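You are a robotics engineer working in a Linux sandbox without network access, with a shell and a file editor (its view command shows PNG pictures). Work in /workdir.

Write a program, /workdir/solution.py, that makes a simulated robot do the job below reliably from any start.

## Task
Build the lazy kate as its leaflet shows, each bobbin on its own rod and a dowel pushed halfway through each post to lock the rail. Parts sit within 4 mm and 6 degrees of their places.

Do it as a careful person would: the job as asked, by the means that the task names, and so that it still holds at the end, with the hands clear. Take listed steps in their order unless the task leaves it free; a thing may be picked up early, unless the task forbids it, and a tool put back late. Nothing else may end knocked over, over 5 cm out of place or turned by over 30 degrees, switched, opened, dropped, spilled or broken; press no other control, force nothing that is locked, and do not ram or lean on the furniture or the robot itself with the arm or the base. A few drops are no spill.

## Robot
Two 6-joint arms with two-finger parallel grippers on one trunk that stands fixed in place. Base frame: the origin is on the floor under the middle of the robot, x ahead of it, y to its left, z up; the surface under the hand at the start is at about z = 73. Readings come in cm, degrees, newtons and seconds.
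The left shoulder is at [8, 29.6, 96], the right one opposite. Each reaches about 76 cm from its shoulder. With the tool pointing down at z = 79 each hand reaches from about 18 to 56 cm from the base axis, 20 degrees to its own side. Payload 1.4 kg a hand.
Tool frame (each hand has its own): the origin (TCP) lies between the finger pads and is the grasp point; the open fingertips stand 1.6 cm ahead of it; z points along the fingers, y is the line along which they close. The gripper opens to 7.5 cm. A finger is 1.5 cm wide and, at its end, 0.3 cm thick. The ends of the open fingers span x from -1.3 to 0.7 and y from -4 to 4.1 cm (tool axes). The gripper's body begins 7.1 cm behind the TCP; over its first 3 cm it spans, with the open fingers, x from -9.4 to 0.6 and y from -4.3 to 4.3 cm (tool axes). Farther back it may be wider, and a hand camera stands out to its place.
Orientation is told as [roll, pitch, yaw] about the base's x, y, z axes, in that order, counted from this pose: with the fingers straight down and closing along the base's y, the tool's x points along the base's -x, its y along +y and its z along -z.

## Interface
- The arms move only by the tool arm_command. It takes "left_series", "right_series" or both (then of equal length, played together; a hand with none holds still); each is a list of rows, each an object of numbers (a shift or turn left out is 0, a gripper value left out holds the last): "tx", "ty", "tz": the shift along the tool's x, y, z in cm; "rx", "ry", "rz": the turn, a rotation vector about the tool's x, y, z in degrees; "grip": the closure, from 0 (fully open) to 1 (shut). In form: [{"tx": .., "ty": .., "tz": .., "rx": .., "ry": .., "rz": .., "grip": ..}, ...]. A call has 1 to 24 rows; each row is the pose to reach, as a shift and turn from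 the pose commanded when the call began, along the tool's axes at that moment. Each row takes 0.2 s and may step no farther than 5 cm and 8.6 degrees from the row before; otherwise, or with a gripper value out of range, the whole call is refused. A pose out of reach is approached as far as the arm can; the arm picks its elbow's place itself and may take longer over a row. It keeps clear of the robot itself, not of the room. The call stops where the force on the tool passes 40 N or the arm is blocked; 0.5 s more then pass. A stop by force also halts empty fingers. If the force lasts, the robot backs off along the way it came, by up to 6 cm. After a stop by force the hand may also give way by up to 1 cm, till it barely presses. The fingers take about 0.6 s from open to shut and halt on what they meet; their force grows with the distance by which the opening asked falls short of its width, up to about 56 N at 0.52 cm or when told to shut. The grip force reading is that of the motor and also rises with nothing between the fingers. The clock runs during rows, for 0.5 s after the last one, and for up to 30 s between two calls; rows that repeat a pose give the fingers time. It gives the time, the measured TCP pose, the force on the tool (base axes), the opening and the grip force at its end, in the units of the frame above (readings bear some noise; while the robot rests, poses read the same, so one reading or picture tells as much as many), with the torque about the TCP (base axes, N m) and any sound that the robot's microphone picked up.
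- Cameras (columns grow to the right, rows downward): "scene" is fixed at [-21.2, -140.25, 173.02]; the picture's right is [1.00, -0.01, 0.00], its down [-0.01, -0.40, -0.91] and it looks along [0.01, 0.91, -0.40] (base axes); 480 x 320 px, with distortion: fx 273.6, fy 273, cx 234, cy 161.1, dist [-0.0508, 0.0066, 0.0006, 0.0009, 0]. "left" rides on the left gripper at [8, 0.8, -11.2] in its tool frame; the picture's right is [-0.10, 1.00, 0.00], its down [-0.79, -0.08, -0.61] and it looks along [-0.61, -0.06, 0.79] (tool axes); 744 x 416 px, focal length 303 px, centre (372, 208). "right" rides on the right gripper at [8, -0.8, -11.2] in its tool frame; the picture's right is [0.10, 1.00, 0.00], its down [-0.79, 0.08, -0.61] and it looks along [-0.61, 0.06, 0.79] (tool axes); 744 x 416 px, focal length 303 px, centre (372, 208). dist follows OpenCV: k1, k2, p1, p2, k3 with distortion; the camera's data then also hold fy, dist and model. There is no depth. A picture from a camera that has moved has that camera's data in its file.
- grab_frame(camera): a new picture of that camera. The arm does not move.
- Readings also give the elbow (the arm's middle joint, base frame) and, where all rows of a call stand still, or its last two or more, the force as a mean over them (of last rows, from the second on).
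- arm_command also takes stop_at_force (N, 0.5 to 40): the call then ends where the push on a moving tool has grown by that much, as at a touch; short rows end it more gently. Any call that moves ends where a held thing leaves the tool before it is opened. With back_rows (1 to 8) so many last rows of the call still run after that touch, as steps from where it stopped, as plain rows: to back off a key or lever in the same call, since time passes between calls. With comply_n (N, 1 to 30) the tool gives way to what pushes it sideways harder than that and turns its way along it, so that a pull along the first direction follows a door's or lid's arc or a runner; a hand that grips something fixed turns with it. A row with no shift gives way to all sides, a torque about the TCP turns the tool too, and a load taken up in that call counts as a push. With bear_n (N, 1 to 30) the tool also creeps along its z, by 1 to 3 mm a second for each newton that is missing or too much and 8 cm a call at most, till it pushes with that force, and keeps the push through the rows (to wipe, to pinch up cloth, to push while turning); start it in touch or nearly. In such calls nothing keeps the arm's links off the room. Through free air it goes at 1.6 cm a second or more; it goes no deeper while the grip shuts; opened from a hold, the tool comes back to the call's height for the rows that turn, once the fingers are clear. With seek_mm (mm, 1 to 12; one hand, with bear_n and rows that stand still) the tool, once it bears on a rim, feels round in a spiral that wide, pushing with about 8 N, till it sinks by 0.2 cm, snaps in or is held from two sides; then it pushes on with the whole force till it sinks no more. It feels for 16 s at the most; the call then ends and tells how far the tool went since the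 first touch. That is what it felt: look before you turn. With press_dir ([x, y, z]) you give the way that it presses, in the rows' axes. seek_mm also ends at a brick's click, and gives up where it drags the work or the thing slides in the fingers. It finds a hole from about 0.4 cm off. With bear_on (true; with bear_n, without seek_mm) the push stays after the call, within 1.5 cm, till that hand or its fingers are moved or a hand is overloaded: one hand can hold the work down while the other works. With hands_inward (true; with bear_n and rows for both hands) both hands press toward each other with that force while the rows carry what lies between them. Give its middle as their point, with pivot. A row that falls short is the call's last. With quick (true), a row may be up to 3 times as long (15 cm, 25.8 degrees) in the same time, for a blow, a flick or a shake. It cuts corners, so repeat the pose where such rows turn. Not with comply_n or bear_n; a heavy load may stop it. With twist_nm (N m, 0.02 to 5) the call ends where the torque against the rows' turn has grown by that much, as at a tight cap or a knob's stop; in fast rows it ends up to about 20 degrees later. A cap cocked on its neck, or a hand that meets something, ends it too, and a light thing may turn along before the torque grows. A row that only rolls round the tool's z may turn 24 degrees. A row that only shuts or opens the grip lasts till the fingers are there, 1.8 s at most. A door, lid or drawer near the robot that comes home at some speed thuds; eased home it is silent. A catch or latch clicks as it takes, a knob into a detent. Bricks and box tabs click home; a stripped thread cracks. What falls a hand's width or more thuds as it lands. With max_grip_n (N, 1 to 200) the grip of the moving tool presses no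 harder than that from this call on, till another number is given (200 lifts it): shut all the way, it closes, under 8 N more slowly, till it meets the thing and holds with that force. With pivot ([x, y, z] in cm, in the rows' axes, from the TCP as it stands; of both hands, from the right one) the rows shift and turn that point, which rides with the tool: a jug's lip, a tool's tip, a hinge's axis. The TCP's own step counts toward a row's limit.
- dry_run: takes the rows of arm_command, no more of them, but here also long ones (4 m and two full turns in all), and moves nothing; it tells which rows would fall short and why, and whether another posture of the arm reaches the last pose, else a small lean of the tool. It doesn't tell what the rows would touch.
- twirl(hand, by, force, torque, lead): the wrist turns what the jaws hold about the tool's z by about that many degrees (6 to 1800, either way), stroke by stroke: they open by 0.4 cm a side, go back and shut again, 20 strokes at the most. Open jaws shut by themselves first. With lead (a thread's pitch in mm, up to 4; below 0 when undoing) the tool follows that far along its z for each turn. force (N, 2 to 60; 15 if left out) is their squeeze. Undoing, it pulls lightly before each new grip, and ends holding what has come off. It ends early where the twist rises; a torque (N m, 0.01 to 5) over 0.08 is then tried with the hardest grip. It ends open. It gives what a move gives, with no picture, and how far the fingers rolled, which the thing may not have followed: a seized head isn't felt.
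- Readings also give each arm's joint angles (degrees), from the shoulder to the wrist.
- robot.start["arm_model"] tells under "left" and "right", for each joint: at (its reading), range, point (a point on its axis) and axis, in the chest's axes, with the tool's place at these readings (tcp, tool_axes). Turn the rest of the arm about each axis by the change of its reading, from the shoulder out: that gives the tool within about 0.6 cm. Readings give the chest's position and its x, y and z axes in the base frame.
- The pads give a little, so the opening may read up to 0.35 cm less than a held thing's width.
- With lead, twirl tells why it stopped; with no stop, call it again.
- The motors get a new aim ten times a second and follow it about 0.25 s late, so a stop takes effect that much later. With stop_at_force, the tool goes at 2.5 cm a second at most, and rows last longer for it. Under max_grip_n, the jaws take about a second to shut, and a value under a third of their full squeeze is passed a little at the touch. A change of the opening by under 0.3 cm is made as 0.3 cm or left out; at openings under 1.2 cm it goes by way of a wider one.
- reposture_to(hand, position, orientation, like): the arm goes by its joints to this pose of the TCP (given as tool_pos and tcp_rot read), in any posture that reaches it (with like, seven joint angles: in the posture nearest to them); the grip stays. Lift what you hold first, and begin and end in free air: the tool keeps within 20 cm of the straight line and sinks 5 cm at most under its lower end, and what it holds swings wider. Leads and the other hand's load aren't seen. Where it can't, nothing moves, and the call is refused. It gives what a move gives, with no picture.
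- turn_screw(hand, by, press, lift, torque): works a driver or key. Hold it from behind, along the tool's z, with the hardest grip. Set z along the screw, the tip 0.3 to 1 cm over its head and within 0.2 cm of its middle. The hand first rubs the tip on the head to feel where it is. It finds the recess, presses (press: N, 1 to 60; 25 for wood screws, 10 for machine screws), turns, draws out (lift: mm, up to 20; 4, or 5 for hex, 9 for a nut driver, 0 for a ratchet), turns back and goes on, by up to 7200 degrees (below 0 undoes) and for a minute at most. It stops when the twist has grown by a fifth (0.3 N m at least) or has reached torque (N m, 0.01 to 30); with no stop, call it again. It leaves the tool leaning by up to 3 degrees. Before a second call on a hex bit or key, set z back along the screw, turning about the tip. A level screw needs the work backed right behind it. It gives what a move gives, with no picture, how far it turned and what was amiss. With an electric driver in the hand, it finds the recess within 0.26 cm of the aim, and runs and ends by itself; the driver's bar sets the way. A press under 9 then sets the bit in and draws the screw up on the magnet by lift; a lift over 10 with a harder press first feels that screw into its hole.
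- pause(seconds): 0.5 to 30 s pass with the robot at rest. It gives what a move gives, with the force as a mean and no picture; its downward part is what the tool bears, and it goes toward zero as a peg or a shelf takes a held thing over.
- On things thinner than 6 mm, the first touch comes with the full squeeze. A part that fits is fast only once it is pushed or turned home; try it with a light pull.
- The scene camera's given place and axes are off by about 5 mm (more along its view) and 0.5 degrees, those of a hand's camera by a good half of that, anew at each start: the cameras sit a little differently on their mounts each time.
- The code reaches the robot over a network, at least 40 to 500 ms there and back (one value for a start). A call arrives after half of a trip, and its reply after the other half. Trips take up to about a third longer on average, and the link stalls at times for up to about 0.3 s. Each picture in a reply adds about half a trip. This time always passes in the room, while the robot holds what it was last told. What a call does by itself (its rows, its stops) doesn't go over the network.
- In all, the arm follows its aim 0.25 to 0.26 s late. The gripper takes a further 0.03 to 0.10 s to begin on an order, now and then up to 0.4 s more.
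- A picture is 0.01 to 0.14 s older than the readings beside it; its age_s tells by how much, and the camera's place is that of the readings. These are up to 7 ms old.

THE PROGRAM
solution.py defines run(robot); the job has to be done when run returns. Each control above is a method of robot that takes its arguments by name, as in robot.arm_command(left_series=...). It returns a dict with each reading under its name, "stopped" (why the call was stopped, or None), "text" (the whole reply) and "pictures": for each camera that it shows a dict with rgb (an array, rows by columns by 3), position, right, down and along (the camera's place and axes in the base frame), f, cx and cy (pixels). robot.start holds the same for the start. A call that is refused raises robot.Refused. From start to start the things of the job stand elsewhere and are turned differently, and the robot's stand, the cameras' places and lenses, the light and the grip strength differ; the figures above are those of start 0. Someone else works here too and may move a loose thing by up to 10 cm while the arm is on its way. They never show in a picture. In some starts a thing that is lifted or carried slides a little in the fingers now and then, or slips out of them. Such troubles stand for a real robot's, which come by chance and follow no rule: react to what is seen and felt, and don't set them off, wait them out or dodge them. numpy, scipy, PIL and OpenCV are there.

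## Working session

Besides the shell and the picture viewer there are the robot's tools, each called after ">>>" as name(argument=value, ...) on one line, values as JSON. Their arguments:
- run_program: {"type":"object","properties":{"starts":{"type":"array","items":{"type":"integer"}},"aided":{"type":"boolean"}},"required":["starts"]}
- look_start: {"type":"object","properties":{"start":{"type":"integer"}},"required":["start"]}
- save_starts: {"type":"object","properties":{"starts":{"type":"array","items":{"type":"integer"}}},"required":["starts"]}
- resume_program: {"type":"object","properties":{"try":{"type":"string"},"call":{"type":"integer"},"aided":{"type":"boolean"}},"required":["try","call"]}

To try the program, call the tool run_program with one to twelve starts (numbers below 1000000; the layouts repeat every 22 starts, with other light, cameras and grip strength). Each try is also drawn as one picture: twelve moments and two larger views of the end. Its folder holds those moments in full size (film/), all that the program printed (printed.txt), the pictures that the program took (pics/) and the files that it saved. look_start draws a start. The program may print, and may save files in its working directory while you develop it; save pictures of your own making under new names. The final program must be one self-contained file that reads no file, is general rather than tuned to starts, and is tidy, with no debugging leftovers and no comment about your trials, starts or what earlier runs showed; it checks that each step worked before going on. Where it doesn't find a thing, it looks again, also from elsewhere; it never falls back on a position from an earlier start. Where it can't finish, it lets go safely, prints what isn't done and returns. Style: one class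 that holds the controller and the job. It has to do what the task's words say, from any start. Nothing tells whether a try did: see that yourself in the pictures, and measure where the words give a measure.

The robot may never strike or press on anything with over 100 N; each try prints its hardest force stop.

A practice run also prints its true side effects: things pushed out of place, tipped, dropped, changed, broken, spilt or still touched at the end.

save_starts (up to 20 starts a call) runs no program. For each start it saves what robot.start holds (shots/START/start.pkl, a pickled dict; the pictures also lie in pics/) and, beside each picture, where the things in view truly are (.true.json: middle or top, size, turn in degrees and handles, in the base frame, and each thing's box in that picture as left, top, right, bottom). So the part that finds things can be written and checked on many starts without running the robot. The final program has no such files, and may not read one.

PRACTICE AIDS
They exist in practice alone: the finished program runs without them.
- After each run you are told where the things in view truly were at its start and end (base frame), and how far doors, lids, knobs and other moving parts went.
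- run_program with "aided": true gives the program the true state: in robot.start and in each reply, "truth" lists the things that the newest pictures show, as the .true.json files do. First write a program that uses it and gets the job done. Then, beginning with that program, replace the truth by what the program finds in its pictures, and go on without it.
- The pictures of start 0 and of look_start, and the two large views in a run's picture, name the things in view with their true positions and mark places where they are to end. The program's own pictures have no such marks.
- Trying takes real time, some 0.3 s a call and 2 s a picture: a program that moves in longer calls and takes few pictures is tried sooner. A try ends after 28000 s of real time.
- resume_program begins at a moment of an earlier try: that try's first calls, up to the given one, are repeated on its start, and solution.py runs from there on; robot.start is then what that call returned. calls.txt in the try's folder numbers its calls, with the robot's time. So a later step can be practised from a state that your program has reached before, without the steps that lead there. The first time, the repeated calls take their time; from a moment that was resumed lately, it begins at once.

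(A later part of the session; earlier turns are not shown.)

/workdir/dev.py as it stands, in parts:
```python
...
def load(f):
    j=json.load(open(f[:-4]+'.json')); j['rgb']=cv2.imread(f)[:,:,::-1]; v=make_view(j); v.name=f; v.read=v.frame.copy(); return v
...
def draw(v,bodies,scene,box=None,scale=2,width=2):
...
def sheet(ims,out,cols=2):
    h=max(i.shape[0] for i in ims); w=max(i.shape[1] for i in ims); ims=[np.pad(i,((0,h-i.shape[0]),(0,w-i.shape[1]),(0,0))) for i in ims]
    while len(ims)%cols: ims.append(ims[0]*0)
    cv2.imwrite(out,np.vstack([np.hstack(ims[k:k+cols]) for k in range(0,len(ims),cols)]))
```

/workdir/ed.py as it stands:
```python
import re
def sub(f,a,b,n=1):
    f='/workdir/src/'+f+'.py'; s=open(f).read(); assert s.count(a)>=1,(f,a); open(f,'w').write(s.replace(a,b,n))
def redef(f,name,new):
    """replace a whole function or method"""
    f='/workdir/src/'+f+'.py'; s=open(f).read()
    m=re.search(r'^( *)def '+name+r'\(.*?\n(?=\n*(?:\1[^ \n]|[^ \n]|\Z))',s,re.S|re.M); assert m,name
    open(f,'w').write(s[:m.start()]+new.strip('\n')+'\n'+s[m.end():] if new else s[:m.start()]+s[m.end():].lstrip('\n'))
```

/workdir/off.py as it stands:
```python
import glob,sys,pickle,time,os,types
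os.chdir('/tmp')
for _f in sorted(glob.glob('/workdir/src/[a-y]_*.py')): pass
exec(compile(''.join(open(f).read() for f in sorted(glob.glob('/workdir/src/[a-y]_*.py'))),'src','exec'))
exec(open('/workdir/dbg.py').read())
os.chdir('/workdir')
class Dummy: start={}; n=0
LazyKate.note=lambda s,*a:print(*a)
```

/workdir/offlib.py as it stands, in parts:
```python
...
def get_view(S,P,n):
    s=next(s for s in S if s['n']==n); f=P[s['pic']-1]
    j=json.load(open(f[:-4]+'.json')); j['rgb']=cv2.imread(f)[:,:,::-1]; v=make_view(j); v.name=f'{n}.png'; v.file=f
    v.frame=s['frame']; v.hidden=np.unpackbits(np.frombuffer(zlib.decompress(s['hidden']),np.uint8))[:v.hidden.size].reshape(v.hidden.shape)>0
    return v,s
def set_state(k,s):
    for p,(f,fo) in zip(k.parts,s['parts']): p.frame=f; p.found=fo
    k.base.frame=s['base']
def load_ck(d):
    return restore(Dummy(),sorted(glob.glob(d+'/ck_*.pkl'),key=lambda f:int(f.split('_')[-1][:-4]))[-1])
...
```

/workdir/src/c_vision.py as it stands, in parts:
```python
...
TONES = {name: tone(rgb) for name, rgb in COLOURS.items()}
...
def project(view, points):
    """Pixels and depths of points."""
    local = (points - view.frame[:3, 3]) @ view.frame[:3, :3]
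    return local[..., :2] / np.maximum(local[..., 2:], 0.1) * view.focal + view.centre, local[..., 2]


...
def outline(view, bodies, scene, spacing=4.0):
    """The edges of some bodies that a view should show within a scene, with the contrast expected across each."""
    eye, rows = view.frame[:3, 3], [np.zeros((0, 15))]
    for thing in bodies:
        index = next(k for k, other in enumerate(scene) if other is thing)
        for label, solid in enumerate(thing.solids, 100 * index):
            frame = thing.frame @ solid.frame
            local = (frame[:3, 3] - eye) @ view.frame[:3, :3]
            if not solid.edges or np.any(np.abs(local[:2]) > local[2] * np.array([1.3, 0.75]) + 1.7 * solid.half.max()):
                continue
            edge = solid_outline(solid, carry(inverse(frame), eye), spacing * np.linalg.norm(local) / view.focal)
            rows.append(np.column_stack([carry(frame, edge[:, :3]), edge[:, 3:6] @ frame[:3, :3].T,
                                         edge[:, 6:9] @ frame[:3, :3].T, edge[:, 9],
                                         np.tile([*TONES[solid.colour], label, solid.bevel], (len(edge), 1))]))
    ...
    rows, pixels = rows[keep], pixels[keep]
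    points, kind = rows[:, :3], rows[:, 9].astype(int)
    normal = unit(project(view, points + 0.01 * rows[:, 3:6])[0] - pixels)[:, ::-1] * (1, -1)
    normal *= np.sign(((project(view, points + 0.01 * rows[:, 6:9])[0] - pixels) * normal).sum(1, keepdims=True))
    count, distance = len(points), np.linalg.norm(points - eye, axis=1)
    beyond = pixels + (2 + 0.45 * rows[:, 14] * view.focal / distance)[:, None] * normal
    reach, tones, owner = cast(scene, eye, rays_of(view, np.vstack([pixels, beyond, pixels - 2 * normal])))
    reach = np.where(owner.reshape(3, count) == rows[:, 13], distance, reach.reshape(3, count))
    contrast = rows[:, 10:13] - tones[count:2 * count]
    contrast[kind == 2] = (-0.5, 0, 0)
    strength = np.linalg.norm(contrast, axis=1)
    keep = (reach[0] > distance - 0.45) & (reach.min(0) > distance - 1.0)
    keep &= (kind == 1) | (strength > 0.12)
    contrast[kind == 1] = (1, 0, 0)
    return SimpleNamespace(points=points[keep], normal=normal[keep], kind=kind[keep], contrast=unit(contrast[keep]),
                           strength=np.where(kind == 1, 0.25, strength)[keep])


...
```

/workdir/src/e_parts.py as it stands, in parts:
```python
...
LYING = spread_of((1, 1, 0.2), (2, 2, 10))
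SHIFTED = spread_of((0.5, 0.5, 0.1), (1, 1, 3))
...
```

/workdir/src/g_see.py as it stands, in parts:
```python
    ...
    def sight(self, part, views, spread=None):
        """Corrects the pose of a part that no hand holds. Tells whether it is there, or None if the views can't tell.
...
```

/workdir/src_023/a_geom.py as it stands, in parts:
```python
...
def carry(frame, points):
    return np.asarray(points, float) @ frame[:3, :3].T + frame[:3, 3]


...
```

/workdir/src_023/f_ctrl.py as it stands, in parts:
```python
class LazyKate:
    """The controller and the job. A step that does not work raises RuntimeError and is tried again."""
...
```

```bash
cd /workdir && cat t13.py; echo ------; cat t15.py; echo ------; cat t17.py; echo ------; cat t16.py; echo; cat res.py
```

```text
exec(open('/workdir/offlib.py').read())
def state_at(run,ck,n):
    d,S,P=run_views(run); k=restore(Dummy(),f'{d}/ck_{ck}.pkl')
    for arm in k.arms:
        s=[s for s in S if s['n']<=n and s['side']==arm.side][-1]; put(arm,s['tool']); arm.gap=s['gap']
    set_state(k,[s for s in S if s['n']<=n][-1]); return k
if __name__=='__main__':
    k=state_at('022_start2',274,284); a=k.left
    print(a.tool[:3,3],tdesc(a.tool),a.joints,k.room_for(a,a.joints[None],a.gap),lowest(own_balls(a)))
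    home=a.foot @ pose((28, 34, 102), tool_axes(15, -10)); g=joints_for(a,home); print(g,k.room_for(a,g[None],a.gap))
    for i in range(4):
        t0=time.process_time(); r=k.find_route(a,g); print(None if r is None else np.round(r), time.process_time()-t0)
    k=state_at('022_start10',697,707); a=k.right; p=k.parts[15]; a.part=p; a.hold=inverse(a.tool)@p.frame; a.width=1.8
    put(k.left,k.left.foot @ pose((28, 34, 102), tool_axes(15, -10)))
    pl=k.plan_direct(p); goal=aim_for(p,p.depth+2.5)@pl.twin@inverse(a.hold); g=joints_for(a,goal)
    print(a.joints,g,tdesc(goal),k.room_for(a,np.array([a.joints,g]),a.gap,load=load_balls(a)))
    for i in range(4):
        t0=time.process_time(); r=k.find_route(a,g); print(None if r is None else np.round(r), time.process_time()-t0)
------
# detection over the early views of runs, against the places finally known
exec(open('/workdir/offlib.py').read())
LazyKate.note=lambda s,*a:None
for run in sys.argv[2:]:
    d,S,P=run_views(run); k=load_ck(d)
    fin=[s for s in S if all(f for _,f in s['parts'])][0]
    for s in [s for s in S if s['n']<=fin['n']][:int(sys.argv[1])]:
        v,_=get_view(S,P,s['n']); v.arm=k.left if s['side']=='left' else k.right; out=''; t0=time.process_time()
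        for i in (8,9,10,11,14):
            set_state(k,fin); p=k.parts[i]; true=carry(p.frame,p.middle); ax=p.frame[:3,2]; vis=shows(v,extremes(p),without(k.scene,[p])).mean()
            for j in (8,9,10,11,14):
                if j>=i: k.parts[j].found=False
            p.rest=p.frame=pose((0,50,0)); sc=k.detect(p,v)
            e=np.linalg.norm(carry(p.frame,p.middle)-true)
            if p.found or vis>0.3: out+=f' | {p.name[:4]} vis{vis:.1f} '+(f"err {e:.1f} s{sc:.0f}"+('!' if e>1 or abs(ax@p.frame[:3,2])<0.9 else '') if p.found else 'MISS')
        print(run[4:],s['n'],out,'%.1fs'%(time.process_time()-t0))
------
__name__='x'
exec(open('/workdir/t13.py').read())
def why(k,arm,part,grips,frame,path,play):
    tools = (frame @ part.twins @ grips.poses[:, None]).reshape(-1, 4, 4)
    gaps = np.minimum(grips.widths + play, FULL_GAP).repeat(len(part.twins))
    stations = [tools, tools @ pose((0, 0, -2.5)), tools @ pose((0, 0, -5))] + [pose(shift) @ tools for shift in path]
    sl=np.min([joint_room(arm.linkage,joints_for(arm,s)) for s in stations],0)
    rm=np.array([k.room_for(arm,joints_for(arm,s),gaps,[part]) for s in stations])
    ok=np.flatnonzero(sl>2); o=ok[np.argsort(-rm.min(0)[ok])][:4]
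    for i in o:
        j=joints_for(arm,tools[i][None]); b=arm_balls(arm,j,gaps[i])
        near=sorted((float(clearance(b,[t])[0]),t.name) for t in without(k.scene,[part])+[body('trunk',TRUNK,arm.foot)])[:2]
        print('   ',arm.side,'grip',i//len(part.twins),tools[i][:3,3],tdesc(tools[i]),'slack %.0f'%sl[i],rm[:,i],near)
if 1:
  for run,ck,n,i in (('023_start15',385,393,11),('023_start8',356,360,10),('023_start1',351,419,11)):
    d=f'/workdir/runs/{run}'; S=pickle.load(open(d+'/states.pkl','rb')); k=restore(Dummy(),f'{d}/ck_{ck}.pkl'); set_state(k,[s for s in S if s['n']<=n][-1])
    p=k.parts[i]; print(run,carry(p.frame,p.middle),p.frame[:3,:3].T,inverse(k.left.foot)[:3,3])
    for q in k.parts[8:12]+k.parts[14:15]: print('  ',q.name,carry(q.frame,q.middle))
    for arm in k.arms:
        print(arm.side,'start',np.isfinite(k.rate_start(arm,p,p.grips)).any(1).nonzero()[0],'seat',np.isfinite(k.rate_seat(arm,p,p.grips)).any((0,2)).nonzero()[0])
        why(k,arm,p,p.grips,p.frame,[3*Z],TAKING_PLAY)
------
# kinematic dry run of the whole job: no vision, arms follow exactly
exec(open('/workdir/offlib.py').read())
class K(LazyKate):
    def play(s,arm,postures,rest=1,**o):
        s.rows+=len(postures); s.calls+=1
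        J=np.array(postures); sl=joint_room(arm.linkage,J).min()
        if sl<0: s.log.append(f'LIMIT {arm.side} {sl:.0f} {s.cur.name}')
        put(arm,tool_at(arm,postures[-1]))
    def command(s,arm,rows,**o):
        if 'grip' in rows[0]:
            g=(1-rows[0]['grip'])*7.5; arm.gap=g if g>0.01 else s.w
    def look(s,arm): s.looks+=1; return SimpleNamespace(arm=arm,frame=arm.tool@arm.camera)
    def track_held(s,*a): return True
    def sight(s,*a): return True
    def sight_hosts(s,part,views,steady=False):
        for h in part.hosts: h.doubt=spread_of((0.01,0.01,0.01),0.01) if len(views)>2 else h.spread
    def sight_seated(s,part,views): part.doubt=spread_of(.01,.01); return SimpleNamespace(share=1,count=100)
    def take(s,part,plan): s.w=plan.width; return LazyKate.take(s,part,plan)
    def note(s,*a):
        if a[0]=='STEP': s.cur=s.nxt
        if a[0]=='TROUBLE' or (a[0]=='route' and (a[2]>30 or a[3]>45)): s.log.append(f'{s.cur.name} {a}')
    def save(s,p): s.nxt=p
    def truth(s,p): return ''
for n in map(int,sys.argv[1:]):
    k=layout(n); k.__class__=K; k.rows=k.calls=k.looks=0; k.log=[]; t0=time.process_time(); k.cur=k.parts[0]
    for a in k.arms: k.park(a)
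    k.build(); print(n,'rows',k.rows,'calls',k.calls,'looks',k.looks,'cpu %.0f'%(time.process_time()-t0),*k.log,sep=' | ')

# res.py RUN CALL : builds solution.py that resumes from that checkpoint
import sys,glob,subprocess
d=glob.glob(f'/workdir/runs/{sys.argv[1]}*')[0]
open('/tmp/xr.py','w').write(f'''
def main(robot):
    k=restore(robot,'{d}/ck_{sys.argv[2]}.pkl'); robot.n={sys.argv[2]}
    for p in k.parts:
        if p.seated: settle(p)
    {sys.argv[3] if len(sys.argv)>3 else 'k.build()'}
''')
subprocess.run(['python','/workdir/mk.py','/tmp/xr.py'])
```

```bash
cd /workdir && for r in runs/023_*; do echo $r; grep -E "\] sight (rail|peg|[a-z]+ bobbin)" $r/notes.txt | awk '{ if ($4=="bobbin") printf "%s:%s/%s ", substr($3,1,3),$6,$7; else printf "%s:%s/%s ", $3,$5,$6 }'; echo; done
```

```text
runs/023_start1
rail:0.0/0 rail:0.0/0 rail:0.98/96 rail:1.0/107 yel:0.95/150 peg:0.0/0 yel:0.86/175 peg:0.0/0 blu:0.73/180 blu:0.77/188 red:0.64/150 red:0.72/177 rail:0.69/184 rail:0.57/232 rail:0.58/241 
runs/023_start11

runs/023_start12
rail:0.97/88 rail:0.93/71 yel:0.82/134 blu:0.62/140 red:0.68/152 peg:0.0/0 yel:0.82/144 blu:0.64/135 red:0.85/167 peg:0.0/0 blu:0.79/154 red:0.78/125 blu:0.88/140 red:0.94/89 red:0.98/120 red:0.93/135 rail:0.99/192 rail:1.0/204 rail:0.69/190 rail:0.71/201 rail:0.72/190 rail:0.74/202 peg:1.0/28 peg:1.0/16 peg:0.98/51 peg:0.98/43 peg:0.86/66 peg:0.88/76 
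runs/023_start15
yel:0.61/171 blu:0.0/0 red:0.9/101 yel:0.52/198 blu:0.0/0 red:0.64/87 yel:0.74/166 blu:0.0/0 red:0.0/0 yel:0.62/197 blu:0.0/0 red:1.0/12 blu:0.93/183 red:0.96/113 blu:0.92/192 red:0.92/100 red:0.95/154 red:0.86/182 
runs/023_start17

runs/023_start3
rail:0.93/102 rail:0.94/97 yel:0.87/137 blu:0.55/127 yel:0.78/150 blu:0.71/89 blu:0.93/126 red:0.8/70 blu:0.77/140 red:0.75/101 red:0.69/140 red:0.81/149 rail:0.97/198 rail:0.99/206 rail:0.72/193 rail:0.72/206 rail:0.61/222 rail:0.63/174 peg:0.88/66 peg:0.86/64 peg:0.71/66 peg:0.87/69 peg:0.93/71 peg:0.83/69 peg:0.81/81 
runs/023_start4
rail:0.0/0 rail:0.0/0 yel:0.14/174 
runs/023_start5
yel:0.95/175 peg:0.98/45 yel:0.91/187 peg:0.98/50 blu:0.79/179 blu:0.82/189 red:0.78/130 red:0.77/142 rail:0.99/191 rail:1.0/202 
runs/023_start6
rail:1.0/77 rail:0.99/123 yel:0.89/189 red:0.01/137 yel:0.92/171 yel:0.89/184 blu:0.71/171 red:0.0/0 peg:1.0/25 blu:0.7/189 red:0.0/0 peg:0.91/32 red:0.97/167 red:0.95/186 rail:0.99/195 rail:0.99/208 peg:0.9/67 peg:1.0/82 
runs/023_start7
rail:1.0/80 rail:1.0/129 yel:0.78/127 yel:0.67/145 blu:0.92/184 red:0.01/115 peg:0.98/40 blu:0.88/127 red:0.66/148 peg:0.0/0 blu:0.83/151 red:0.64/160 peg:0.0/0 red:0.95/156 red:0.85/188 rail:1.0/195 rail:1.0/204 
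runs/023_start8
yel:0.58/153 rail:0.0/0 peg:0.0/0 yel:0.67/191 rail:0.0/0 peg:0.0/0 blu:0.94/172 rail:0.0/0 peg:1.0/16 blu:0.85/188 rail:0.0/0 peg:0.0/0 
runs/023_start9
rail:0.97/78 rail:0.98/93 
```

```bash
cd /workdir && python t17.py 2>&1 | cut -c1-220
```

```text
023_start15 [-17.18  -4.18   1.05] [[ 0.93 -0.02  0.37]
 [ 0.02  1.    0.01]
 [-0.37  0.    0.93]] [44.66 -2.04 73.64]
   yellow bobbin [ 1.36 -0.11  7.9 ]
   blue bobbin [ 1.29 -7.13  7.9 ]
   red bobbin [1.24 6.93 7.9 ]
   rail [-17.18  -4.18   1.05]
   peg [-14.05 -34.96   2.26]
left start [] seat [ 1  2  3  5  6  7 10 11 14 15 18 21]
    left grip 4 [-17.5    2.82   2.3 ] tilt 22 head -1 slack 58 [-0.18  1.63  2.53  2.79] [(-0.17919395902084714, 'board'), (0.7208060409791528, 'table')]
    left grip 12 [-17.58  -0.68   2.28] tilt 22 head -1 slack 53 [-0.2   1.53  2.45  2.68] [(-0.19889597750998902, 'board'), (0.7011040224900109, 'table')]
    left grip 19 [-17.66  -4.18   2.26] tilt 22 head -1 slack 48 [-0.22  1.43  2.37  2.58] [(-0.2185978995679785, 'board'), (0.6814021004320214, 'table')]
    left grip 25 [-17.74  -7.68   2.24] tilt 22 head -1 slack 42 [-0.24  1.33  2.29  2.48] [(-0.23829975194393851, 'board'), (0.6617002480560614, 'table')]
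right start [] seat [ 1  2  3  6  7 10 11 14 15 18 21]
    right grip 31 [-17.5    2.82   2.3 ] tilt 22 head -1 slack 55 [-0.18  2.17  4.02  2.82] [(-0.17914323196129736, 'board'), (0.7208567680387026, 'table')]
    right grip 25 [-17.58  -0.68   2.28] tilt 22 head -1 slack 59 [-0.2   2.16  3.95  2.8 ] [(-0.1988450928542205, 'board'), (0.7011549071457794, 'table')]
    right grip 19 [-17.66  -4.18   2.26] tilt 22 head -1 slack 52 [-0.22  2.16  3.87  2.78] [(-0.2185470378606376, 'board'), (0.6814529621393624, 'table')]
    right grip 12 [-17.74  -7.68   2.24] tilt 22 head -1 slack 44 [-0.24  2.16  3.79  2.76] [(-0.23824910318791773, 'board'), (0.6617508968120822, 'table')]
023_start8 [  8.85 -51.82   1.66] [[ 0.   -0.02  1.  ]
 [-1.   -0.09  0.  ]
 [ 0.09 -1.   -0.02]] [46.42 -6.97 73.02]
   yellow bobbin [ 1.25 -0.03  7.9 ]
   blue bobbin [ 1.21 -7.14  7.9 ]
   red bobbin [  8.85 -51.82   1.66]
   rail [-12.42  -4.66   1.22]
   peg [ 11.08 -18.03   2.31]
left start [] seat [ 1  2  3  4  5  6  8  9 10 11 12 13]
right start [] seat [ 1  2  3  4  5  6  8  9 10 11 12 13]
    right grip 13 [  8.41 -47.03   2.63] tilt 4 head -85 slack 2 [0.46 1.63 3.37 1.97] [(0.45672962034553066, 'guide'), (1.903112506377646, 'table')]
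    right grip 16 [  8.85 -51.82   1.66] tilt 32 head -60 slack 36 [0.08 2.11 3.63 2.03] [(0.07612987255825485, 'table'), (0.9108489824984791, 'guide')]
    right grip 15 [  8.85 -51.82   1.66] tilt 20 head -39 slack 13 [0.04 2.38 4.73 3.04] [(0.042003546028449995, 'table'), (3.4706289630518783, 'guide')]
    right grip 6 [  8.41 -47.09   1.73] tilt 4 head -85 slack 2 [-0.17  1.29  2.66  1.52] [(-0.16505787081692458, 'guide'), (1.0054160061373596, 'table')]
023_start1 [12.02 -7.67  0.48] [[-0.99  0.13 -0.02]
 [-0.13 -0.99  0.  ]
 [-0.02  0.01  1.  ]] [45.46  3.4  73.73]
   yellow bobbin [ 1.27 -0.03  7.9 ]
   blue bobbin [ 1.29 -7.13  7.9 ]
   red bobbin [1.17 6.9  7.9 ]
   rail [12.02 -7.67  0.48]
   peg [ 13.69 -40.83   2.26]
left start [] seat [ 1  2  3  5  6  7  9 10 11 13 14 15 18 21 24 27 28 30 31 33]
right start [] seat [ 2  3  6  7 10 11 14 15]
    right grip 6 [ 11.01 -15.25   1.63] tilt 30 head 81 slack 15 [-0.04  2.13  3.37  2.76] [(-0.03942602027270356, 'board'), (0.8605739797272964, 'table')]
    right grip 14 [ 11.46 -11.78   1.62] tilt 30 head 81 slack 2 [-0.05  2.12  3.14  2.73] [(-0.048780847473540806, 'board'), (0.8512191525264592, 'table')]
    right grip 7 [ 10.98 -15.52   1.42] tilt 45 head 81 slack 30 [-0.11  1.66  0.19  2.76] [(-0.1097588507554895, 'board'), (0.7902411492445107, 'table')]
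    right grip 15 [ 11.43 -12.05   1.41] tilt 45 head 81 slack 25 [-0.12  1.65  2.86  2.88] [(-0.1191135242515525, 'board'), (0.7808864757484473, 'table')]
```

```bash
cd /workdir && grep -E "\] sight [a-z]+ bobbin" runs/023_start15/notes.txt runs/023_start3/notes.txt runs/023_start8/notes.txt | cut -c1-170; cat show.py; cat show2.py; cat dev.py | sed -n '/^def draw/,$p'
```

```text
runs/023_start15/notes.txt:[288] sight yellow bobbin True 0.61 171 [ 0.03 -0.03 -0.16 -0.36  0.86  3.35] 
runs/023_start15/notes.txt:[288] sight blue bobbin None 0.0 0 [-0.    0.    0.06  0.04 -0.27 -0.  ] 
runs/023_start15/notes.txt:[288] sight red bobbin True 0.9 101 [ 0.02 -0.03 -0.04 -0.04 -0.63  0.09] 
runs/023_start15/notes.txt:[290] sight yellow bobbin False 0.52 198 [ 0.11 -0.06 -0.17  0.06 -0.27  1.81] scan
runs/023_start15/notes.txt:[290] sight blue bobbin None 0.0 0 [-0.    0.    0.06  0.04 -0.27 -0.  ] 
runs/023_start15/notes.txt:[290] sight red bobbin True 0.64 87 [ 0.05 -0.07 -0.12 -0.31 -1.16 -5.51] scan
runs/023_start15/notes.txt:[298] sight yellow bobbin True 0.74 166 [-0.09 -0.19 -0.11 -0.66  0.33  2.1 ] 
runs/023_start15/notes.txt:[298] sight blue bobbin None 0.0 0 [-0.    0.    0.06  0.04 -0.27 -0.  ] 
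runs/023_start15/notes.txt:[298] sight red bobbin None 0.0 0 [ 0.05 -0.07 -0.12 -0.31 -1.16 -5.51] 
runs/023_start15/notes.txt:[300] sight yellow bobbin True 0.62 197 [-0.07  0.02 -0.11  0.27 -0.03 -6.19] scan
runs/023_start15/notes.txt:[300] sight blue bobbin None 0.0 0 [-0.    0.    0.06  0.04 -0.27 -0.  ] 
runs/023_start15/notes.txt:[300] sight red bobbin None 1.0 12 [-0.03  0.04 -0.03  0.27  0.52 -0.  ] scan
runs/023_start15/notes.txt:[328] sight blue bobbin True 0.93 183 [ 0.06  0.02  0.    0.01 -0.29 -0.03] 
runs/023_start15/notes.txt:[328] sight red bobbin True 0.96 113 [ 0.11 -0.06 -0.08 -0.23 -1.03 -0.16] 
runs/023_start15/notes.txt:[330] sight blue bobbin True 0.92 192 [ 0.11  0.03 -0.03 -0.11 -0.35 -0.05] 
runs/023_start15/notes.txt:[330] sight red bobbin True 0.92 100 [ 0.06 -0.06 -0.07 -0.24 -0.87  1.13] 
runs/023_start15/notes.txt:[359] sight red bobbin True 0.95 154 [-0.15 -0.11 -0.12 -0.04 -0.41  0.02] scan
runs/023_start15/notes.txt:[361] sight red bobbin True 0.86 182 [-0.18 -0.03 -0.07 -0.23 -0.44 -1.84] scan
runs/023_start3/notes.txt:[327] sight yellow bobbin True 0.87 137 [-0.21 -0.24 -0.03  0.5  -0.78 -0.88] scan
runs/023_start3/notes.txt:[327] sight blue bobbin True 0.55 127 [-0.06 -0.16  0.04  1.89 -0.86 -0.27] scan
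runs/023_start3/notes.txt:[329] sight yellow bobbin True 0.78 150 [-0.22 -0.24 -0.19 -1.28  2.62  0.1 ] 
runs/023_start3/notes.txt:[329] sight blue bobbin True 0.71 89 [ 0.15  0.04 -0.05  1.56 -1.27  0.56] scan
runs/023_start3/notes.txt:[358] sight blue bobbin True 0.93 126 [ 0.01 -0.06 -0.07  0.15 -1.11  0.01] scan
runs/023_start3/notes.txt:[358] sight red bobbin True 0.8 70 [-0.03  0.15 -0.08 -0.31 -1.02  0.03] scan
runs/023_start3/notes.txt:[360] sight blue bobbin True 0.77 140 [ 0.02 -0.23 -0.1   0.11 -0.87 -0.31] scan
runs/023_start3/notes.txt:[360] sight red bobbin True 0.75 101 [-0.04  0.02 -0.07 -0.04 -0.45 -0.03] scan
runs/023_start3/notes.txt:[389] sight red bobbin True 0.69 140 [-0.15  0.18 -0.08  0.2  -0.49  2.38] scan
runs/023_start3/notes.txt:[391] sight red bobbin True 0.81 149 [-0.1   0.18 -0.23 -0.63  1.73 -0.11] 
runs/023_start8/notes.txt:[298] sight yellow bobbin True 0.58 153 [-0.07 -0.19 -0.05 -0.9   1.29 -0.  ] scan
runs/023_start8/notes.txt:[300] sight yellow bobbin True 0.67 191 [ 0.06 -0.09 -0.1  -0.46  0.77  1.86] 
runs/023_start8/notes.txt:[332] sight blue bobbin True 0.94 172 [-0.06 -0.09  0.03 -0.01 -0.05  0.03] scan
runs/023_start8/notes.txt:[334] sight blue bobbin True 0.85 188 [-0.05 -0.09  0.01 -0.1  -0.18  0.5 ] 
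# show.py RUN partindex(,more) halfsize scale zoffset n n n ...
exec(open('/workdir/offlib.py').read())
d,S,P=run_views(sys.argv[1]); k=load_ck(d); ims=[]
idx=list(map(int,sys.argv[2].split(','))); h=float(sys.argv[3]); sc=float(sys.argv[4]); dz=float(sys.argv[5])
for n in map(int,sys.argv[6:]):
    v,s=get_view(S,P,n); nxt=next((t for t in S if t['n']>n+ (1 if any(u['n']==n+1 for u in S) else 0)),s)
    set_state(k,s.get('after',s))
    ps=[k.parts[i] for i in idx]
    for p in ps: p.found=True
    c=project(v,carry(ps[0].frame,dz*Z))[0]; c=np.clip(c,h,(744-h,416-h))
    ims.append(draw(v,ps,k.scene,(c[0]-h,c[1]-h,c[0]+h,c[1]+h),sc))
sheet(ims,'v/m.png',4 if h*sc<205 else 3 if h*sc<270 else 2)
# show2.py RUN partidx n...  -> raw crops with the estimate at the NEXT state drawn
exec(open('/workdir/offlib.py').read())
def rv(run):
    d=f'/workdir/runs/{run}'
    S=pickle.load(open(d+'/states.pkl','rb')); P=sorted((f for f in glob.glob(d+'/pics/*.png') if not os.path.basename(f).startswith('000_')),key=lambda f:int(os.path.basename(f).split('_')[0]))
    return d,S,P
if __name__=='__main__':
    ims=[]
    for spec in sys.argv[1:]:
        run,n=spec.split(':')[:2]; d,S,P=rv(run); v,s=get_view(S,P,int(n)); im=cv2.imread(v.file)
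        if len(spec.split(':'))>2:
            x0,y0,x1,y1=map(int,spec.split(':')[2].split(',')); im=cv2.resize(im[y0:y1,x0:x1],(744,416),interpolation=cv2.INTER_CUBIC)
        cv2.putText(im,f'{run}:{n} {s["side"]}',(5,18),0,0.6,(0,255,255),2); ims.append(im)
    while len(ims)%2: ims.append(ims[0]*0)
    cv2.imwrite('/workdir/v/m.png',np.vstack([np.hstack(ims[i:i+2]) for i in range(0,len(ims),2)]))
def draw(v,bodies,scene,box=None,scale=2,width=2):
    im=cv2.resize(v.rgb[:,:,::-1].astype(np.uint8),None,fx=scale,fy=scale,interpolation=cv2.INTER_CUBIC)
    e=outline(v,bodies,scene)
    if len(e.points):
        px=project(v,e.points)[0]; f,s=find_edges(v,e,width); ok=(np.abs(((f-px)*e.normal).sum(1))<1.2)&(s>.3)
        for p,o,k in zip(px,ok,e.kind): cv2.circle(im,tuple(((p+.5)*scale*16-8).astype(int)),14 if scale>1.5 else 8,((0,255,0) if k!=1 else (255,255,0)) if o else (255,0,255),-1,cv2.LINE_AA,4)
    if box: im=im[int(max(box[1],0)*scale):int(box[3]*scale),int(max(box[0],0)*scale):int(box[2]*scale)]
    im=im.copy(); cv2.putText(im,os.path.basename(getattr(v,'name',''))[:-4],(4,14),0,.5,(0,255,255),1)
    return im
def sheet(ims,out,cols=2):
    h=max(i.shape[0] for i in ims); w=max(i.shape[1] for i in ims); ims=[np.pad(i,((0,h-i.shape[0]),(0,w-i.shape[1]),(0,0))) for i in ims]
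    while len(ims)%cols: ims.append(ims[0]*0)
    cv2.imwrite(out,np.vstack([np.hstack(ims[k:k+cols]) for k in range(0,len(ims),cols)]))
```

```bash
cd /workdir && cat > t22.py <<'E'
# refit a part in a given view and draw the fit: t22.py RUN:n:idx ...
exec(open('/workdir/offlib.py').read())
LazyKate.note=lambda s,*a:print(*a)
ims=[]
for spec in sys.argv[1:]:
    run,n,i=spec.split(':'); d=f'/workdir/runs/{run}'
    S=pickle.load(open(d+'/states.pkl','rb')); P=sorted((f for f in glob.glob(d+'/pics/*.png') if not os.path.basename(f).startswith('000_')),key=lambda f:int(os.path.basename(f).split('_')[0]))
    k=load_ck(d); v,s=get_view(S,P,int(n)); set_state(k,s); v.arm=k.left if s['side']=='left' else k.right
    p=k.parts[int(i)]; p.rest=p.frame; p.spread=LYING; k.sight(p,[v],SHIFTED)
    c=np.clip(project(v,carry(p.frame,p.middle))[0],130,(744-130,416-130))
    ims.append(draw(v,[p],k.scene,(c[0]-130,c[1]-130,c[0]+130,c[1]+130),2.5))
sheet(ims,'v/m.png',2)
E
python t22.py 023_start15:290:8 023_start15:300:8 023_start8:298:8 023_start1:$(grep -E "sight red bobbin" runs/023_start1/notes.txt | head -1 | tr -d '[]' | cut -d' ' -f1):10
```

```text
sight yellow bobbin True 0.53 184 [ 0.05 -0.04  0.01  0.36 -1.21 -0.95] 
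sight yellow bobbin False 0.51 183 [ 0.07  0.26 -0.02  0.89 -0.46 -2.25] scan
sight yellow bobbin True 0.61 146 [-0.02 -0.16  0.01 -1.06  1.09 -2.2 ] scan
sight red bobbin True 0.66 136 [0.11 0.67 0.06 3.29 0.98 0.35] scan
```

View /workdir/v/m.png

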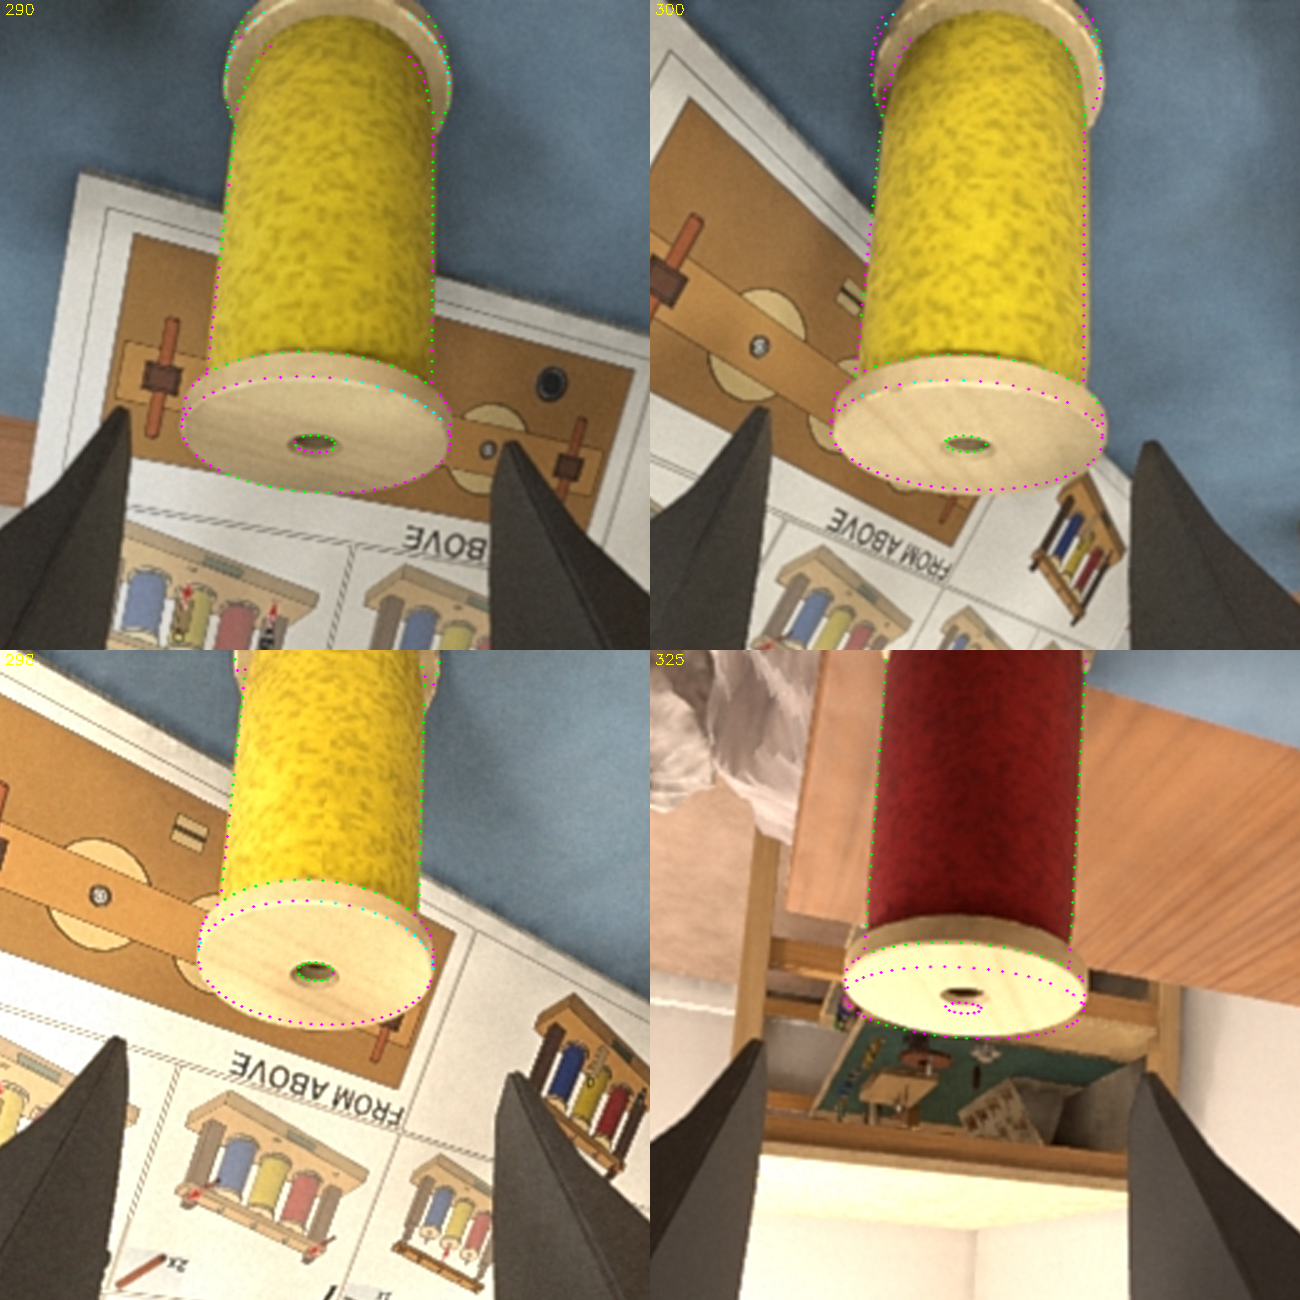

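```bash
cd /workdir && cat > /tmp/e1.py <<'E'
exec(open('/workdir/ed.py').read())
sub('c_vision',"""    contrast = rows[:, 10:13] - tones[count:2 * count]
    contrast[kind == 2] = (-0.5, 0, 0)
""","""    behind = tones[count:2 * count]
    contrast = rows[:, 10:13] - behind
    motley = np.all(behind == TONES['paper'], 1) | np.all(behind == TONES['room'], 1)
    kind[(kind == 0) & motley & (np.abs(contrast[:, 0]) < 0.2)] = 1
    contrast[kind == 2] = (-0.5, 0, 0)
""")
sub('c_vision','''    """The edges of some bodies that a view should show within a scene, with the contrast expected across each."""
''','''    """The edges of some bodies that a view should show within a scene, with the contrast expected across each.

    A pale edge before the leaflet or the room may have any contrast, and counts as a crease.
    """
''')
E
python /tmp/e1.py; python t22.py 023_start15:290:8 023_start15:300:8 023_start8:298:8 023_start1:325:10
```

```text
sight yellow bobbin True 0.63 141 [ 0.09 -0.02 -0.03  0.26 -1.   -6.55] 
sight yellow bobbin True 0.68 148 [ 0.09  0.32 -0.06  0.75 -0.37  3.63] scan
sight yellow bobbin True 0.86 101 [-0.   -0.14  0.   -0.93  1.07 -2.51] scan
sight red bobbin True 0.94 103 [ 0.1   0.68 -0.1  -1.22 -0.18  0.06] scan
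```

View /workdir/v/m.png

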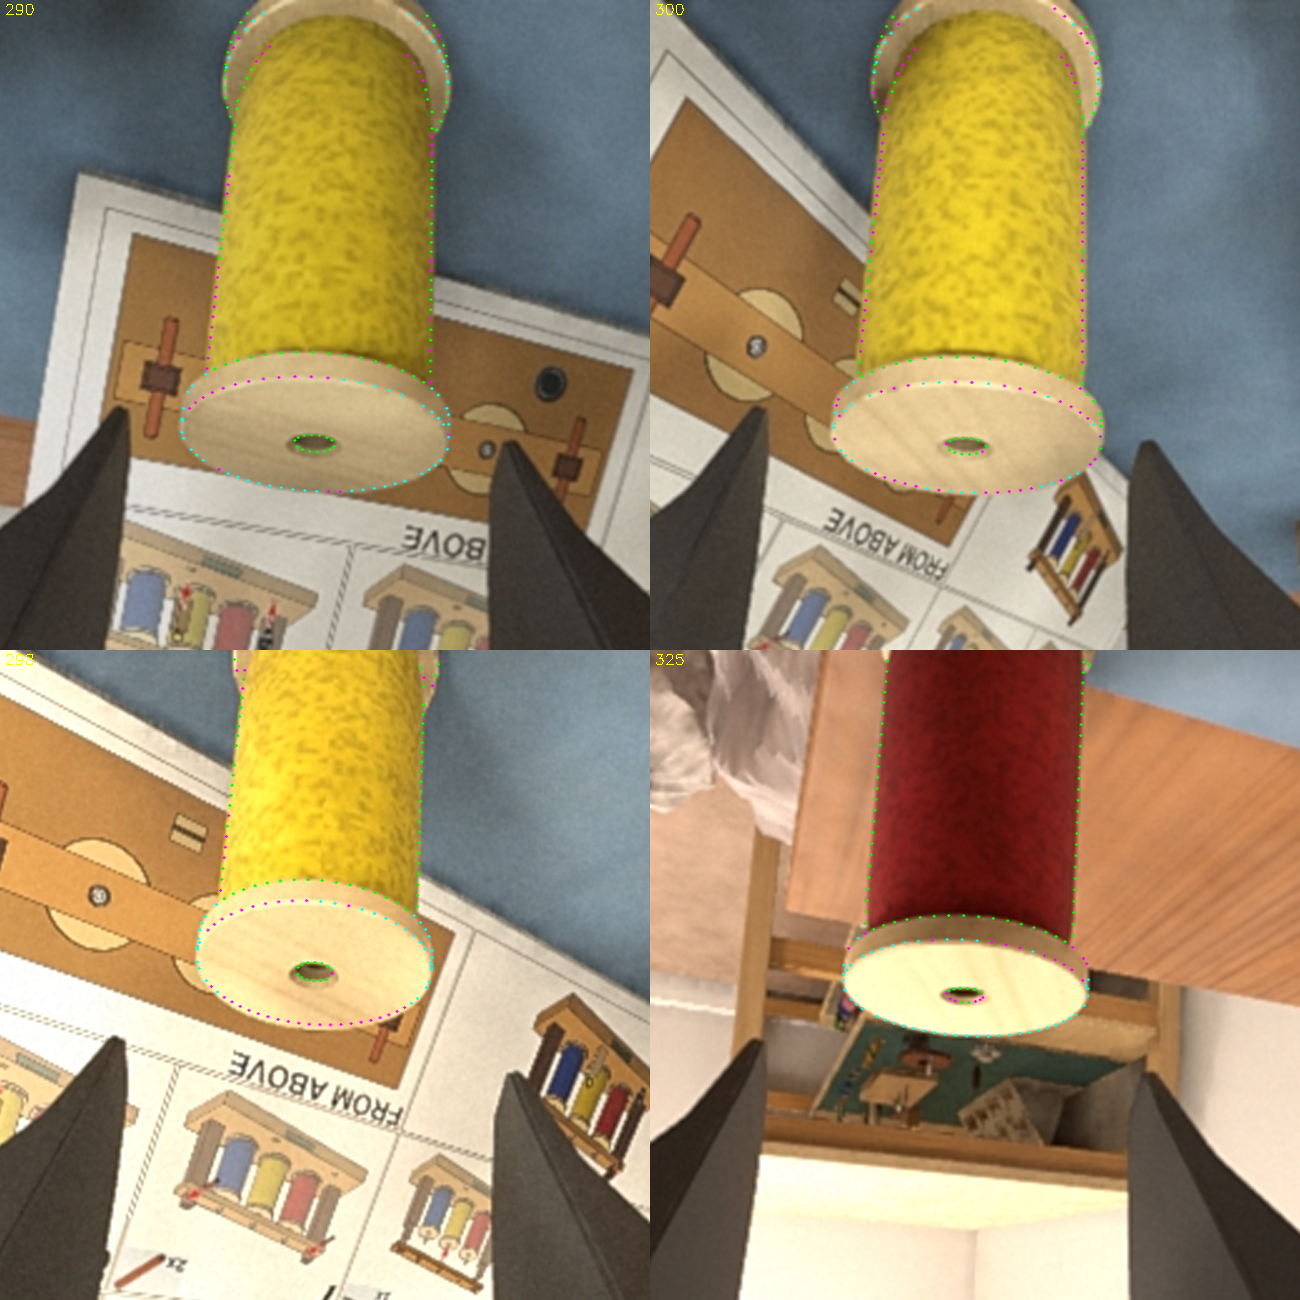

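```bash
cd /workdir && awk '/STEP rail/{f=1} /STEP dowel/{f=0} f' runs/023_start3/notes.txt | grep -E "PLAN|CONFIRM|TROUBLE|SLID|ERR|OFF|SURVEY|STOP|bear|stop_at|grip" | cut -c1-230 | head -60
```

```text
[417] SURVEY 2 [-0.27  0.04  0.  ] est [  1.21 -12.77   8.7 ] true [  1.3 -12.8   8.8] tilt 0
[419] SURVEY 3 [-0.06 -0.02  0.  ] est [  1.23 -12.91   8.69] true [  1.3 -12.8   8.8] tilt 0
[421] SURVEY 4 [-0.01  0.01  0.  ] est [  1.27 -12.9    8.67] true [  1.3 -12.8   8.8] tilt 0
[421] PLAN rail left 7.7 grip [0.   0.5  1.47] toolz [ 0.   -0.5  -0.87] drop 0.0 stop None
[426] t=847.5 left n=6 {'stop_at_force': 15} tool=[-14.04   0.45   2.44] F=[-0.2, -0.2, 1.4] gap=4.74 head pan, tilt: [4.1, 59.7]
[427] t=849.5 left n=1 {'max_grip_n': 200} tool=[-14.04   0.45   2.45] F=[0.5, -0.6, 0.8] gap=2.94 head pan, tilt: [4.1, 59.7]
[429] PLAN rail left 3.5 grip [-0.    0.53  1.55] toolz [-0.   -0.5  -0.87] drop 0.0 stop None
[433] t=865.8 left n=9 {'stop_at_force': 15} tool=[ 1.09  0.39 20.01] F=[4.5, -1.7, 1.2] gap=2.94 head pan, tilt: [4.1, 59.7]
[435] OFF height=4.70 aside=0.30 angle=1.28 est [ 1.11 -0.11 18.88] true [ 1.1  0.  18.9] tilt 0 | host est [  1.4  -12.87   8.7 ] true [  1.3 -12.8   8.8] tilt 0 doubt [-0.15  0.04  0.  ]
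[436] t=870.6 left n=9 {'stop_at_force': 15} tool=[ 1.45  0.48 19.27] F=[1.5, -0.8, 0.1] gap=2.94 head pan, tilt: [4.1, 59.7]
[438] OFF height=4.11 aside=0.06 angle=0.62 est [ 1.48 -0.11 18.29] true [ 1.4  0.  18.3] tilt 1 | host est [  1.42 -12.88   8.7 ] true [  1.3 -12.8   8.8] tilt 0 doubt [-0.15  0.04  0.  ]
[438] ERR [-0.   -0.06  0.  ]
[439] t=876.2 left n=14 {'stop_at_force': 12} tool=[ 1.47 -0.03 17.94] F=[2.6, -0.3, 2.5] gap=2.94 head pan, tilt: [4.1, 59.7]
[441] OFF height=2.86 aside=0.22 angle=3.23 est [ 1.53 -0.65 17.04] true [ 1.5 -0.6 17. ] tilt 3 | host est [  1.41 -13.12   8.7 ] true [  1.3 -13.1   8.8] tilt 2 doubt [-0.2   0.06  0.  ]
[442] t=880.8 left n=11 {'stop_at_force': 12} tool=[ 1.44 -0.25 17.79] F=[-3.0, 3.1, -0.3] gap=2.94 STOP stopped in row 5 (left hand): the force on the tool changed by as much as was asked; the commanded pose now lies on the row's
[444] OFF height=2.66 aside=0.42 angle=4.26 est [ 1.53 -0.76 16.85] true [ 1.5 -0.6 16.8] tilt 4 | host est [  1.4  -13.14   8.7 ] true [  1.3 -13.1   8.8] tilt 2 doubt [-0.17 -0.11  0.  ]
[445] t=885.5 left n=6 {'bear_n': 13} tool=[ 1.44 -0.21 17.51] F=[2.1, 1.2, 11.7] gap=2.94 head pan, tilt: [4.1, 59.7]
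[447] OFF height=2.56 aside=0.34 angle=4.94 est [ 1.63 -0.73 16.75] true [ 1.6 -0.7 16.7] tilt 5 | host est [  1.39 -13.12   8.7 ] true [  1.3 -13.1   8.8] tilt 2 doubt [-0.18 -0.11  0.  ]
[448] t=890.7 left n=23 {'stop_at_force': 12} tool=[ 1.61 -0.34 17.73] F=[0.6, 2.3, 5.0] gap=2.94 STOP stopped in row 11 (left hand): the force on the tool changed by as much as was asked; the commanded pose now lies on the row's 
[450] OFF height=2.58 aside=0.36 angle=4.75 est [ 1.68 -0.82 16.76] true [ 1.6 -0.7 16.7] tilt 5 | host est [  1.42 -13.16   8.7 ] true [  1.3 -13.1   8.8] tilt 2 doubt [-0.19 -0.12  0.  ]
[451] t=894.8 left n=6 {'bear_n': 27} tool=[ 1.51 -0.47 17.24] F=[-1.7, 6.1, 24.8] gap=2.94 head pan, tilt: [4.1, 59.7]
[453] OFF height=2.52 aside=0.18 angle=5.01 est [ 1.87 -1.01 16.7 ] true [ 1.7 -1.  16.7] tilt 5 | host est [  1.41 -13.23   8.7 ] true [  1.4 -13.2   8.8] tilt 3 doubt [-0.18 -0.1   0.  ]
[454] t=899.1 left n=1 {'max_grip_n': 200} tool=[ 1.56 -0.27 16.  ] F=[-1.1, 1.2, 1.1] gap=3.74 head pan, tilt: [4.1, 59.7]
[457] CONFIRM rail True height=1.87 aside=0.12 angle=7.73 est [ 1.54  0.29 16.06] true [ 1.5  0.4 16. ] tilt 7 axial 0.01
[457] PLAN rail left 7.1 grip [0.   0.5  1.47] toolz [-0.03 -0.61 -0.79] drop 0.0 stop None
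[459] t=907.4 left n=1 {'max_grip_n': 200} tool=[ 1.44  4.18 21.39] F=[3.1, 0.2, 0.1] gap=4.75 head pan, tilt: [4.1, 59.7]
[463] t=913.3 left n=6 {'stop_at_force': 15} tool=[ 1.34  1.03 16.78] F=[6.6, -1.1, -0.2] gap=4.75 head pan, tilt: [4.1, 59.7]
[464] t=915.1 left n=1 {'max_grip_n': 200} tool=[ 1.33  1.07 16.79] F=[-1.4, 0.9, 0.7] gap=2.94 head pan, tilt: [4.1, 59.7]
[465] PLAN rail left 3.3 grip [0.03 0.64 1.32] toolz [ 0.  -0.6 -0.8] drop 0.0 stop None
[466] t=919.0 left n=11 {'stop_at_force': 12} tool=[ 1.41  0.37 16.75] F=[2.7, 1.5, 2.8] gap=2.94 STOP stopped in row 8 (left hand): the force on the tool changed by as much as was asked; the commanded pose now lies on the row's l
[468] OFF height=1.91 aside=0.19 angle=7.31 est [ 1.48 -0.29 16.09] true [ 1.5 -0.2 16.1] tilt 7 | host est [  1.37 -13.17   8.69] true [  1.3 -13.2   8.8] tilt 2 doubt [-0.18  0.05  0.  ]
[469] t=923.2 left n=6 {'bear_n': 13} tool=[ 1.41  0.45 16.57] F=[1.8, 2.6, 13.1] gap=2.94 head pan, tilt: [4.1, 59.7]
[471] OFF height=1.88 aside=0.19 angle=7.26 est [ 1.52 -0.23 16.06] true [ 1.5 -0.2 16. ] tilt 7 | host est [  1.45 -13.15   8.7 ] true [  1.3 -13.1   8.8] tilt 2 doubt [-0.16  0.04  0.  ]
[472] t=928.6 left n=23 {'stop_at_force': 12} tool=[ 1.38  0.21 16.86] F=[-5.3, 4.1, 1.6] gap=2.94 STOP stopped in row 12 (left hand): the force on the tool changed by as much as was asked; the commanded pose now lies on the row's
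[474] OFF height=1.97 aside=0.29 angle=7.22 est [ 1.41 -0.44 16.16] true [ 1.4 -0.4 16.1] tilt 7 | host est [  1.4  -13.24   8.7 ] true [  1.3 -13.2   8.9] tilt 3 doubt [-0.16 -0.1   0.  ]
[475] t=932.9 left n=6 {'bear_n': 27} tool=[ 1.33  0.02 16.28] F=[-2.5, 9.7, 26.2] gap=2.94 head pan, tilt: [4.1, 59.7]
[477] OFF height=1.90 aside=0.13 angle=7.28 est [ 1.58 -0.66 16.08] true [ 1.5 -0.6 16.1] tilt 7 | host est [  1.43 -13.32   8.7 ] true [  1.4 -13.3   8.9] tilt 4 doubt [-0.18  0.05  0.  ]
[478] t=939.8 left n=23 {'stop_at_force': 12} tool=[ 1.5   0.06 16.74] F=[0.4, 5.4, 14.4] gap=2.94 STOP stopped in row 17 (left hand): the force on the tool changed by as much as was asked; the commanded pose now lies on the row's
[480] OFF height=1.93 aside=0.17 angle=7.35 est [ 1.54 -0.51 16.11] true [ 1.5 -0.5 16.1] tilt 7 | host est [  1.41 -13.24   8.7 ] true [  1.3 -13.2   8.8] tilt 3 doubt [-0.16 -0.1   0.  ]
[481] t=943.4 left n=1 {'max_grip_n': 200} tool=[ 1.26 -0.02 15.82] F=[-3.7, 0.5, -1.0] gap=3.74 head pan, tilt: [4.1, 59.7]
[484] CONFIRM rail True height=1.80 aside=0.15 angle=7.82 est [ 1.4   0.22 15.98] true [ 1.4  0.3 16. ] tilt 8 axial 0.01
[484] PLAN rail left 6.7 grip [0.   4.21 1.31] toolz [-0.04 -0.79 -0.62] drop 0.0 stop None
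[486] t=952.9 left n=1 {'max_grip_n': 200} tool=[ 1.69  9.08 19.96] F=[0.5, 1.0, 2.0] gap=4.75 head pan, tilt: [4.1, 59.7]
[490] t=958.9 left n=6 {'stop_at_force': 15} tool=[ 1.3   4.28 16.56] F=[-4.4, 0.5, -0.5] gap=4.75 head pan, tilt: [4.1, 59.7]
[491] t=960.2 left n=2 {'stop_at_force': 15} tool=[ 1.24  4.39 16.22] F=[0.4, -0.2, 0.0] gap=4.75 head pan, tilt: [4.1, 59.7]
[492] t=961.7 left n=1 {'max_grip_n': 200} tool=[ 1.3   4.38 16.18] F=[-1.6, -0.2, 0.3] gap=2.91 head pan, tilt: [4.1, 59.7]
[493] PLAN rail left 4.0 grip [-0.    4.08  1.24] toolz [-0.04 -0.79 -0.62] drop 0.0 stop None
[495] t=968.7 left n=11 {'stop_at_force': 12} tool=[ 1.36  3.66 16.11] F=[-5.9, 1.8, -0.2] gap=2.91 STOP stopped in row 10 (left hand): the force on the tool changed by as much as was asked; the commanded pose now lies on the row'
[497] OFF height=1.59 aside=0.09 angle=6.16 est [ 1.44 -0.36 15.81] true [ 1.4 -0.3 15.8] tilt 6 | host est [  1.35 -12.99   8.7 ] true [  1.3 -13.    8.8] tilt 1 doubt [-0.17  0.04  0.  ]
[498] t=973.6 left n=6 {'bear_n': 13} tool=[ 1.41  3.4  14.77] F=[-2.7, 3.4, 10.1] gap=2.91 head pan, tilt: [4.1, 59.7]
[500] SLID [-0.14 -0.13 -0.22  0.56  6.83  0.66] -47 78
[500] OFF height=0.10 aside=0.06 angle=1.40 est [ 1.29 -0.63 14.32] true [ 1.5 -0.6 14.3] tilt 1 | host est [  1.25 -13.15   8.74] true [  1.3 -13.2   8.8] tilt 2 doubt [-0.03  0.01  0.  ]
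[501] t=977.5 left n=1 {'max_grip_n': 200} tool=[ 1.25  3.44 14.09] F=[-3.6, -0.3, 0.4] gap=3.71 head pan, tilt: [4.1, 59.7]
[509] CONFIRM rail True height=0.01 aside=0.03 angle=0.53 est [ 1.28 -0.09 14.21] true [ 1.3 -0.1 14.2] tilt 0 axial 0.01
```

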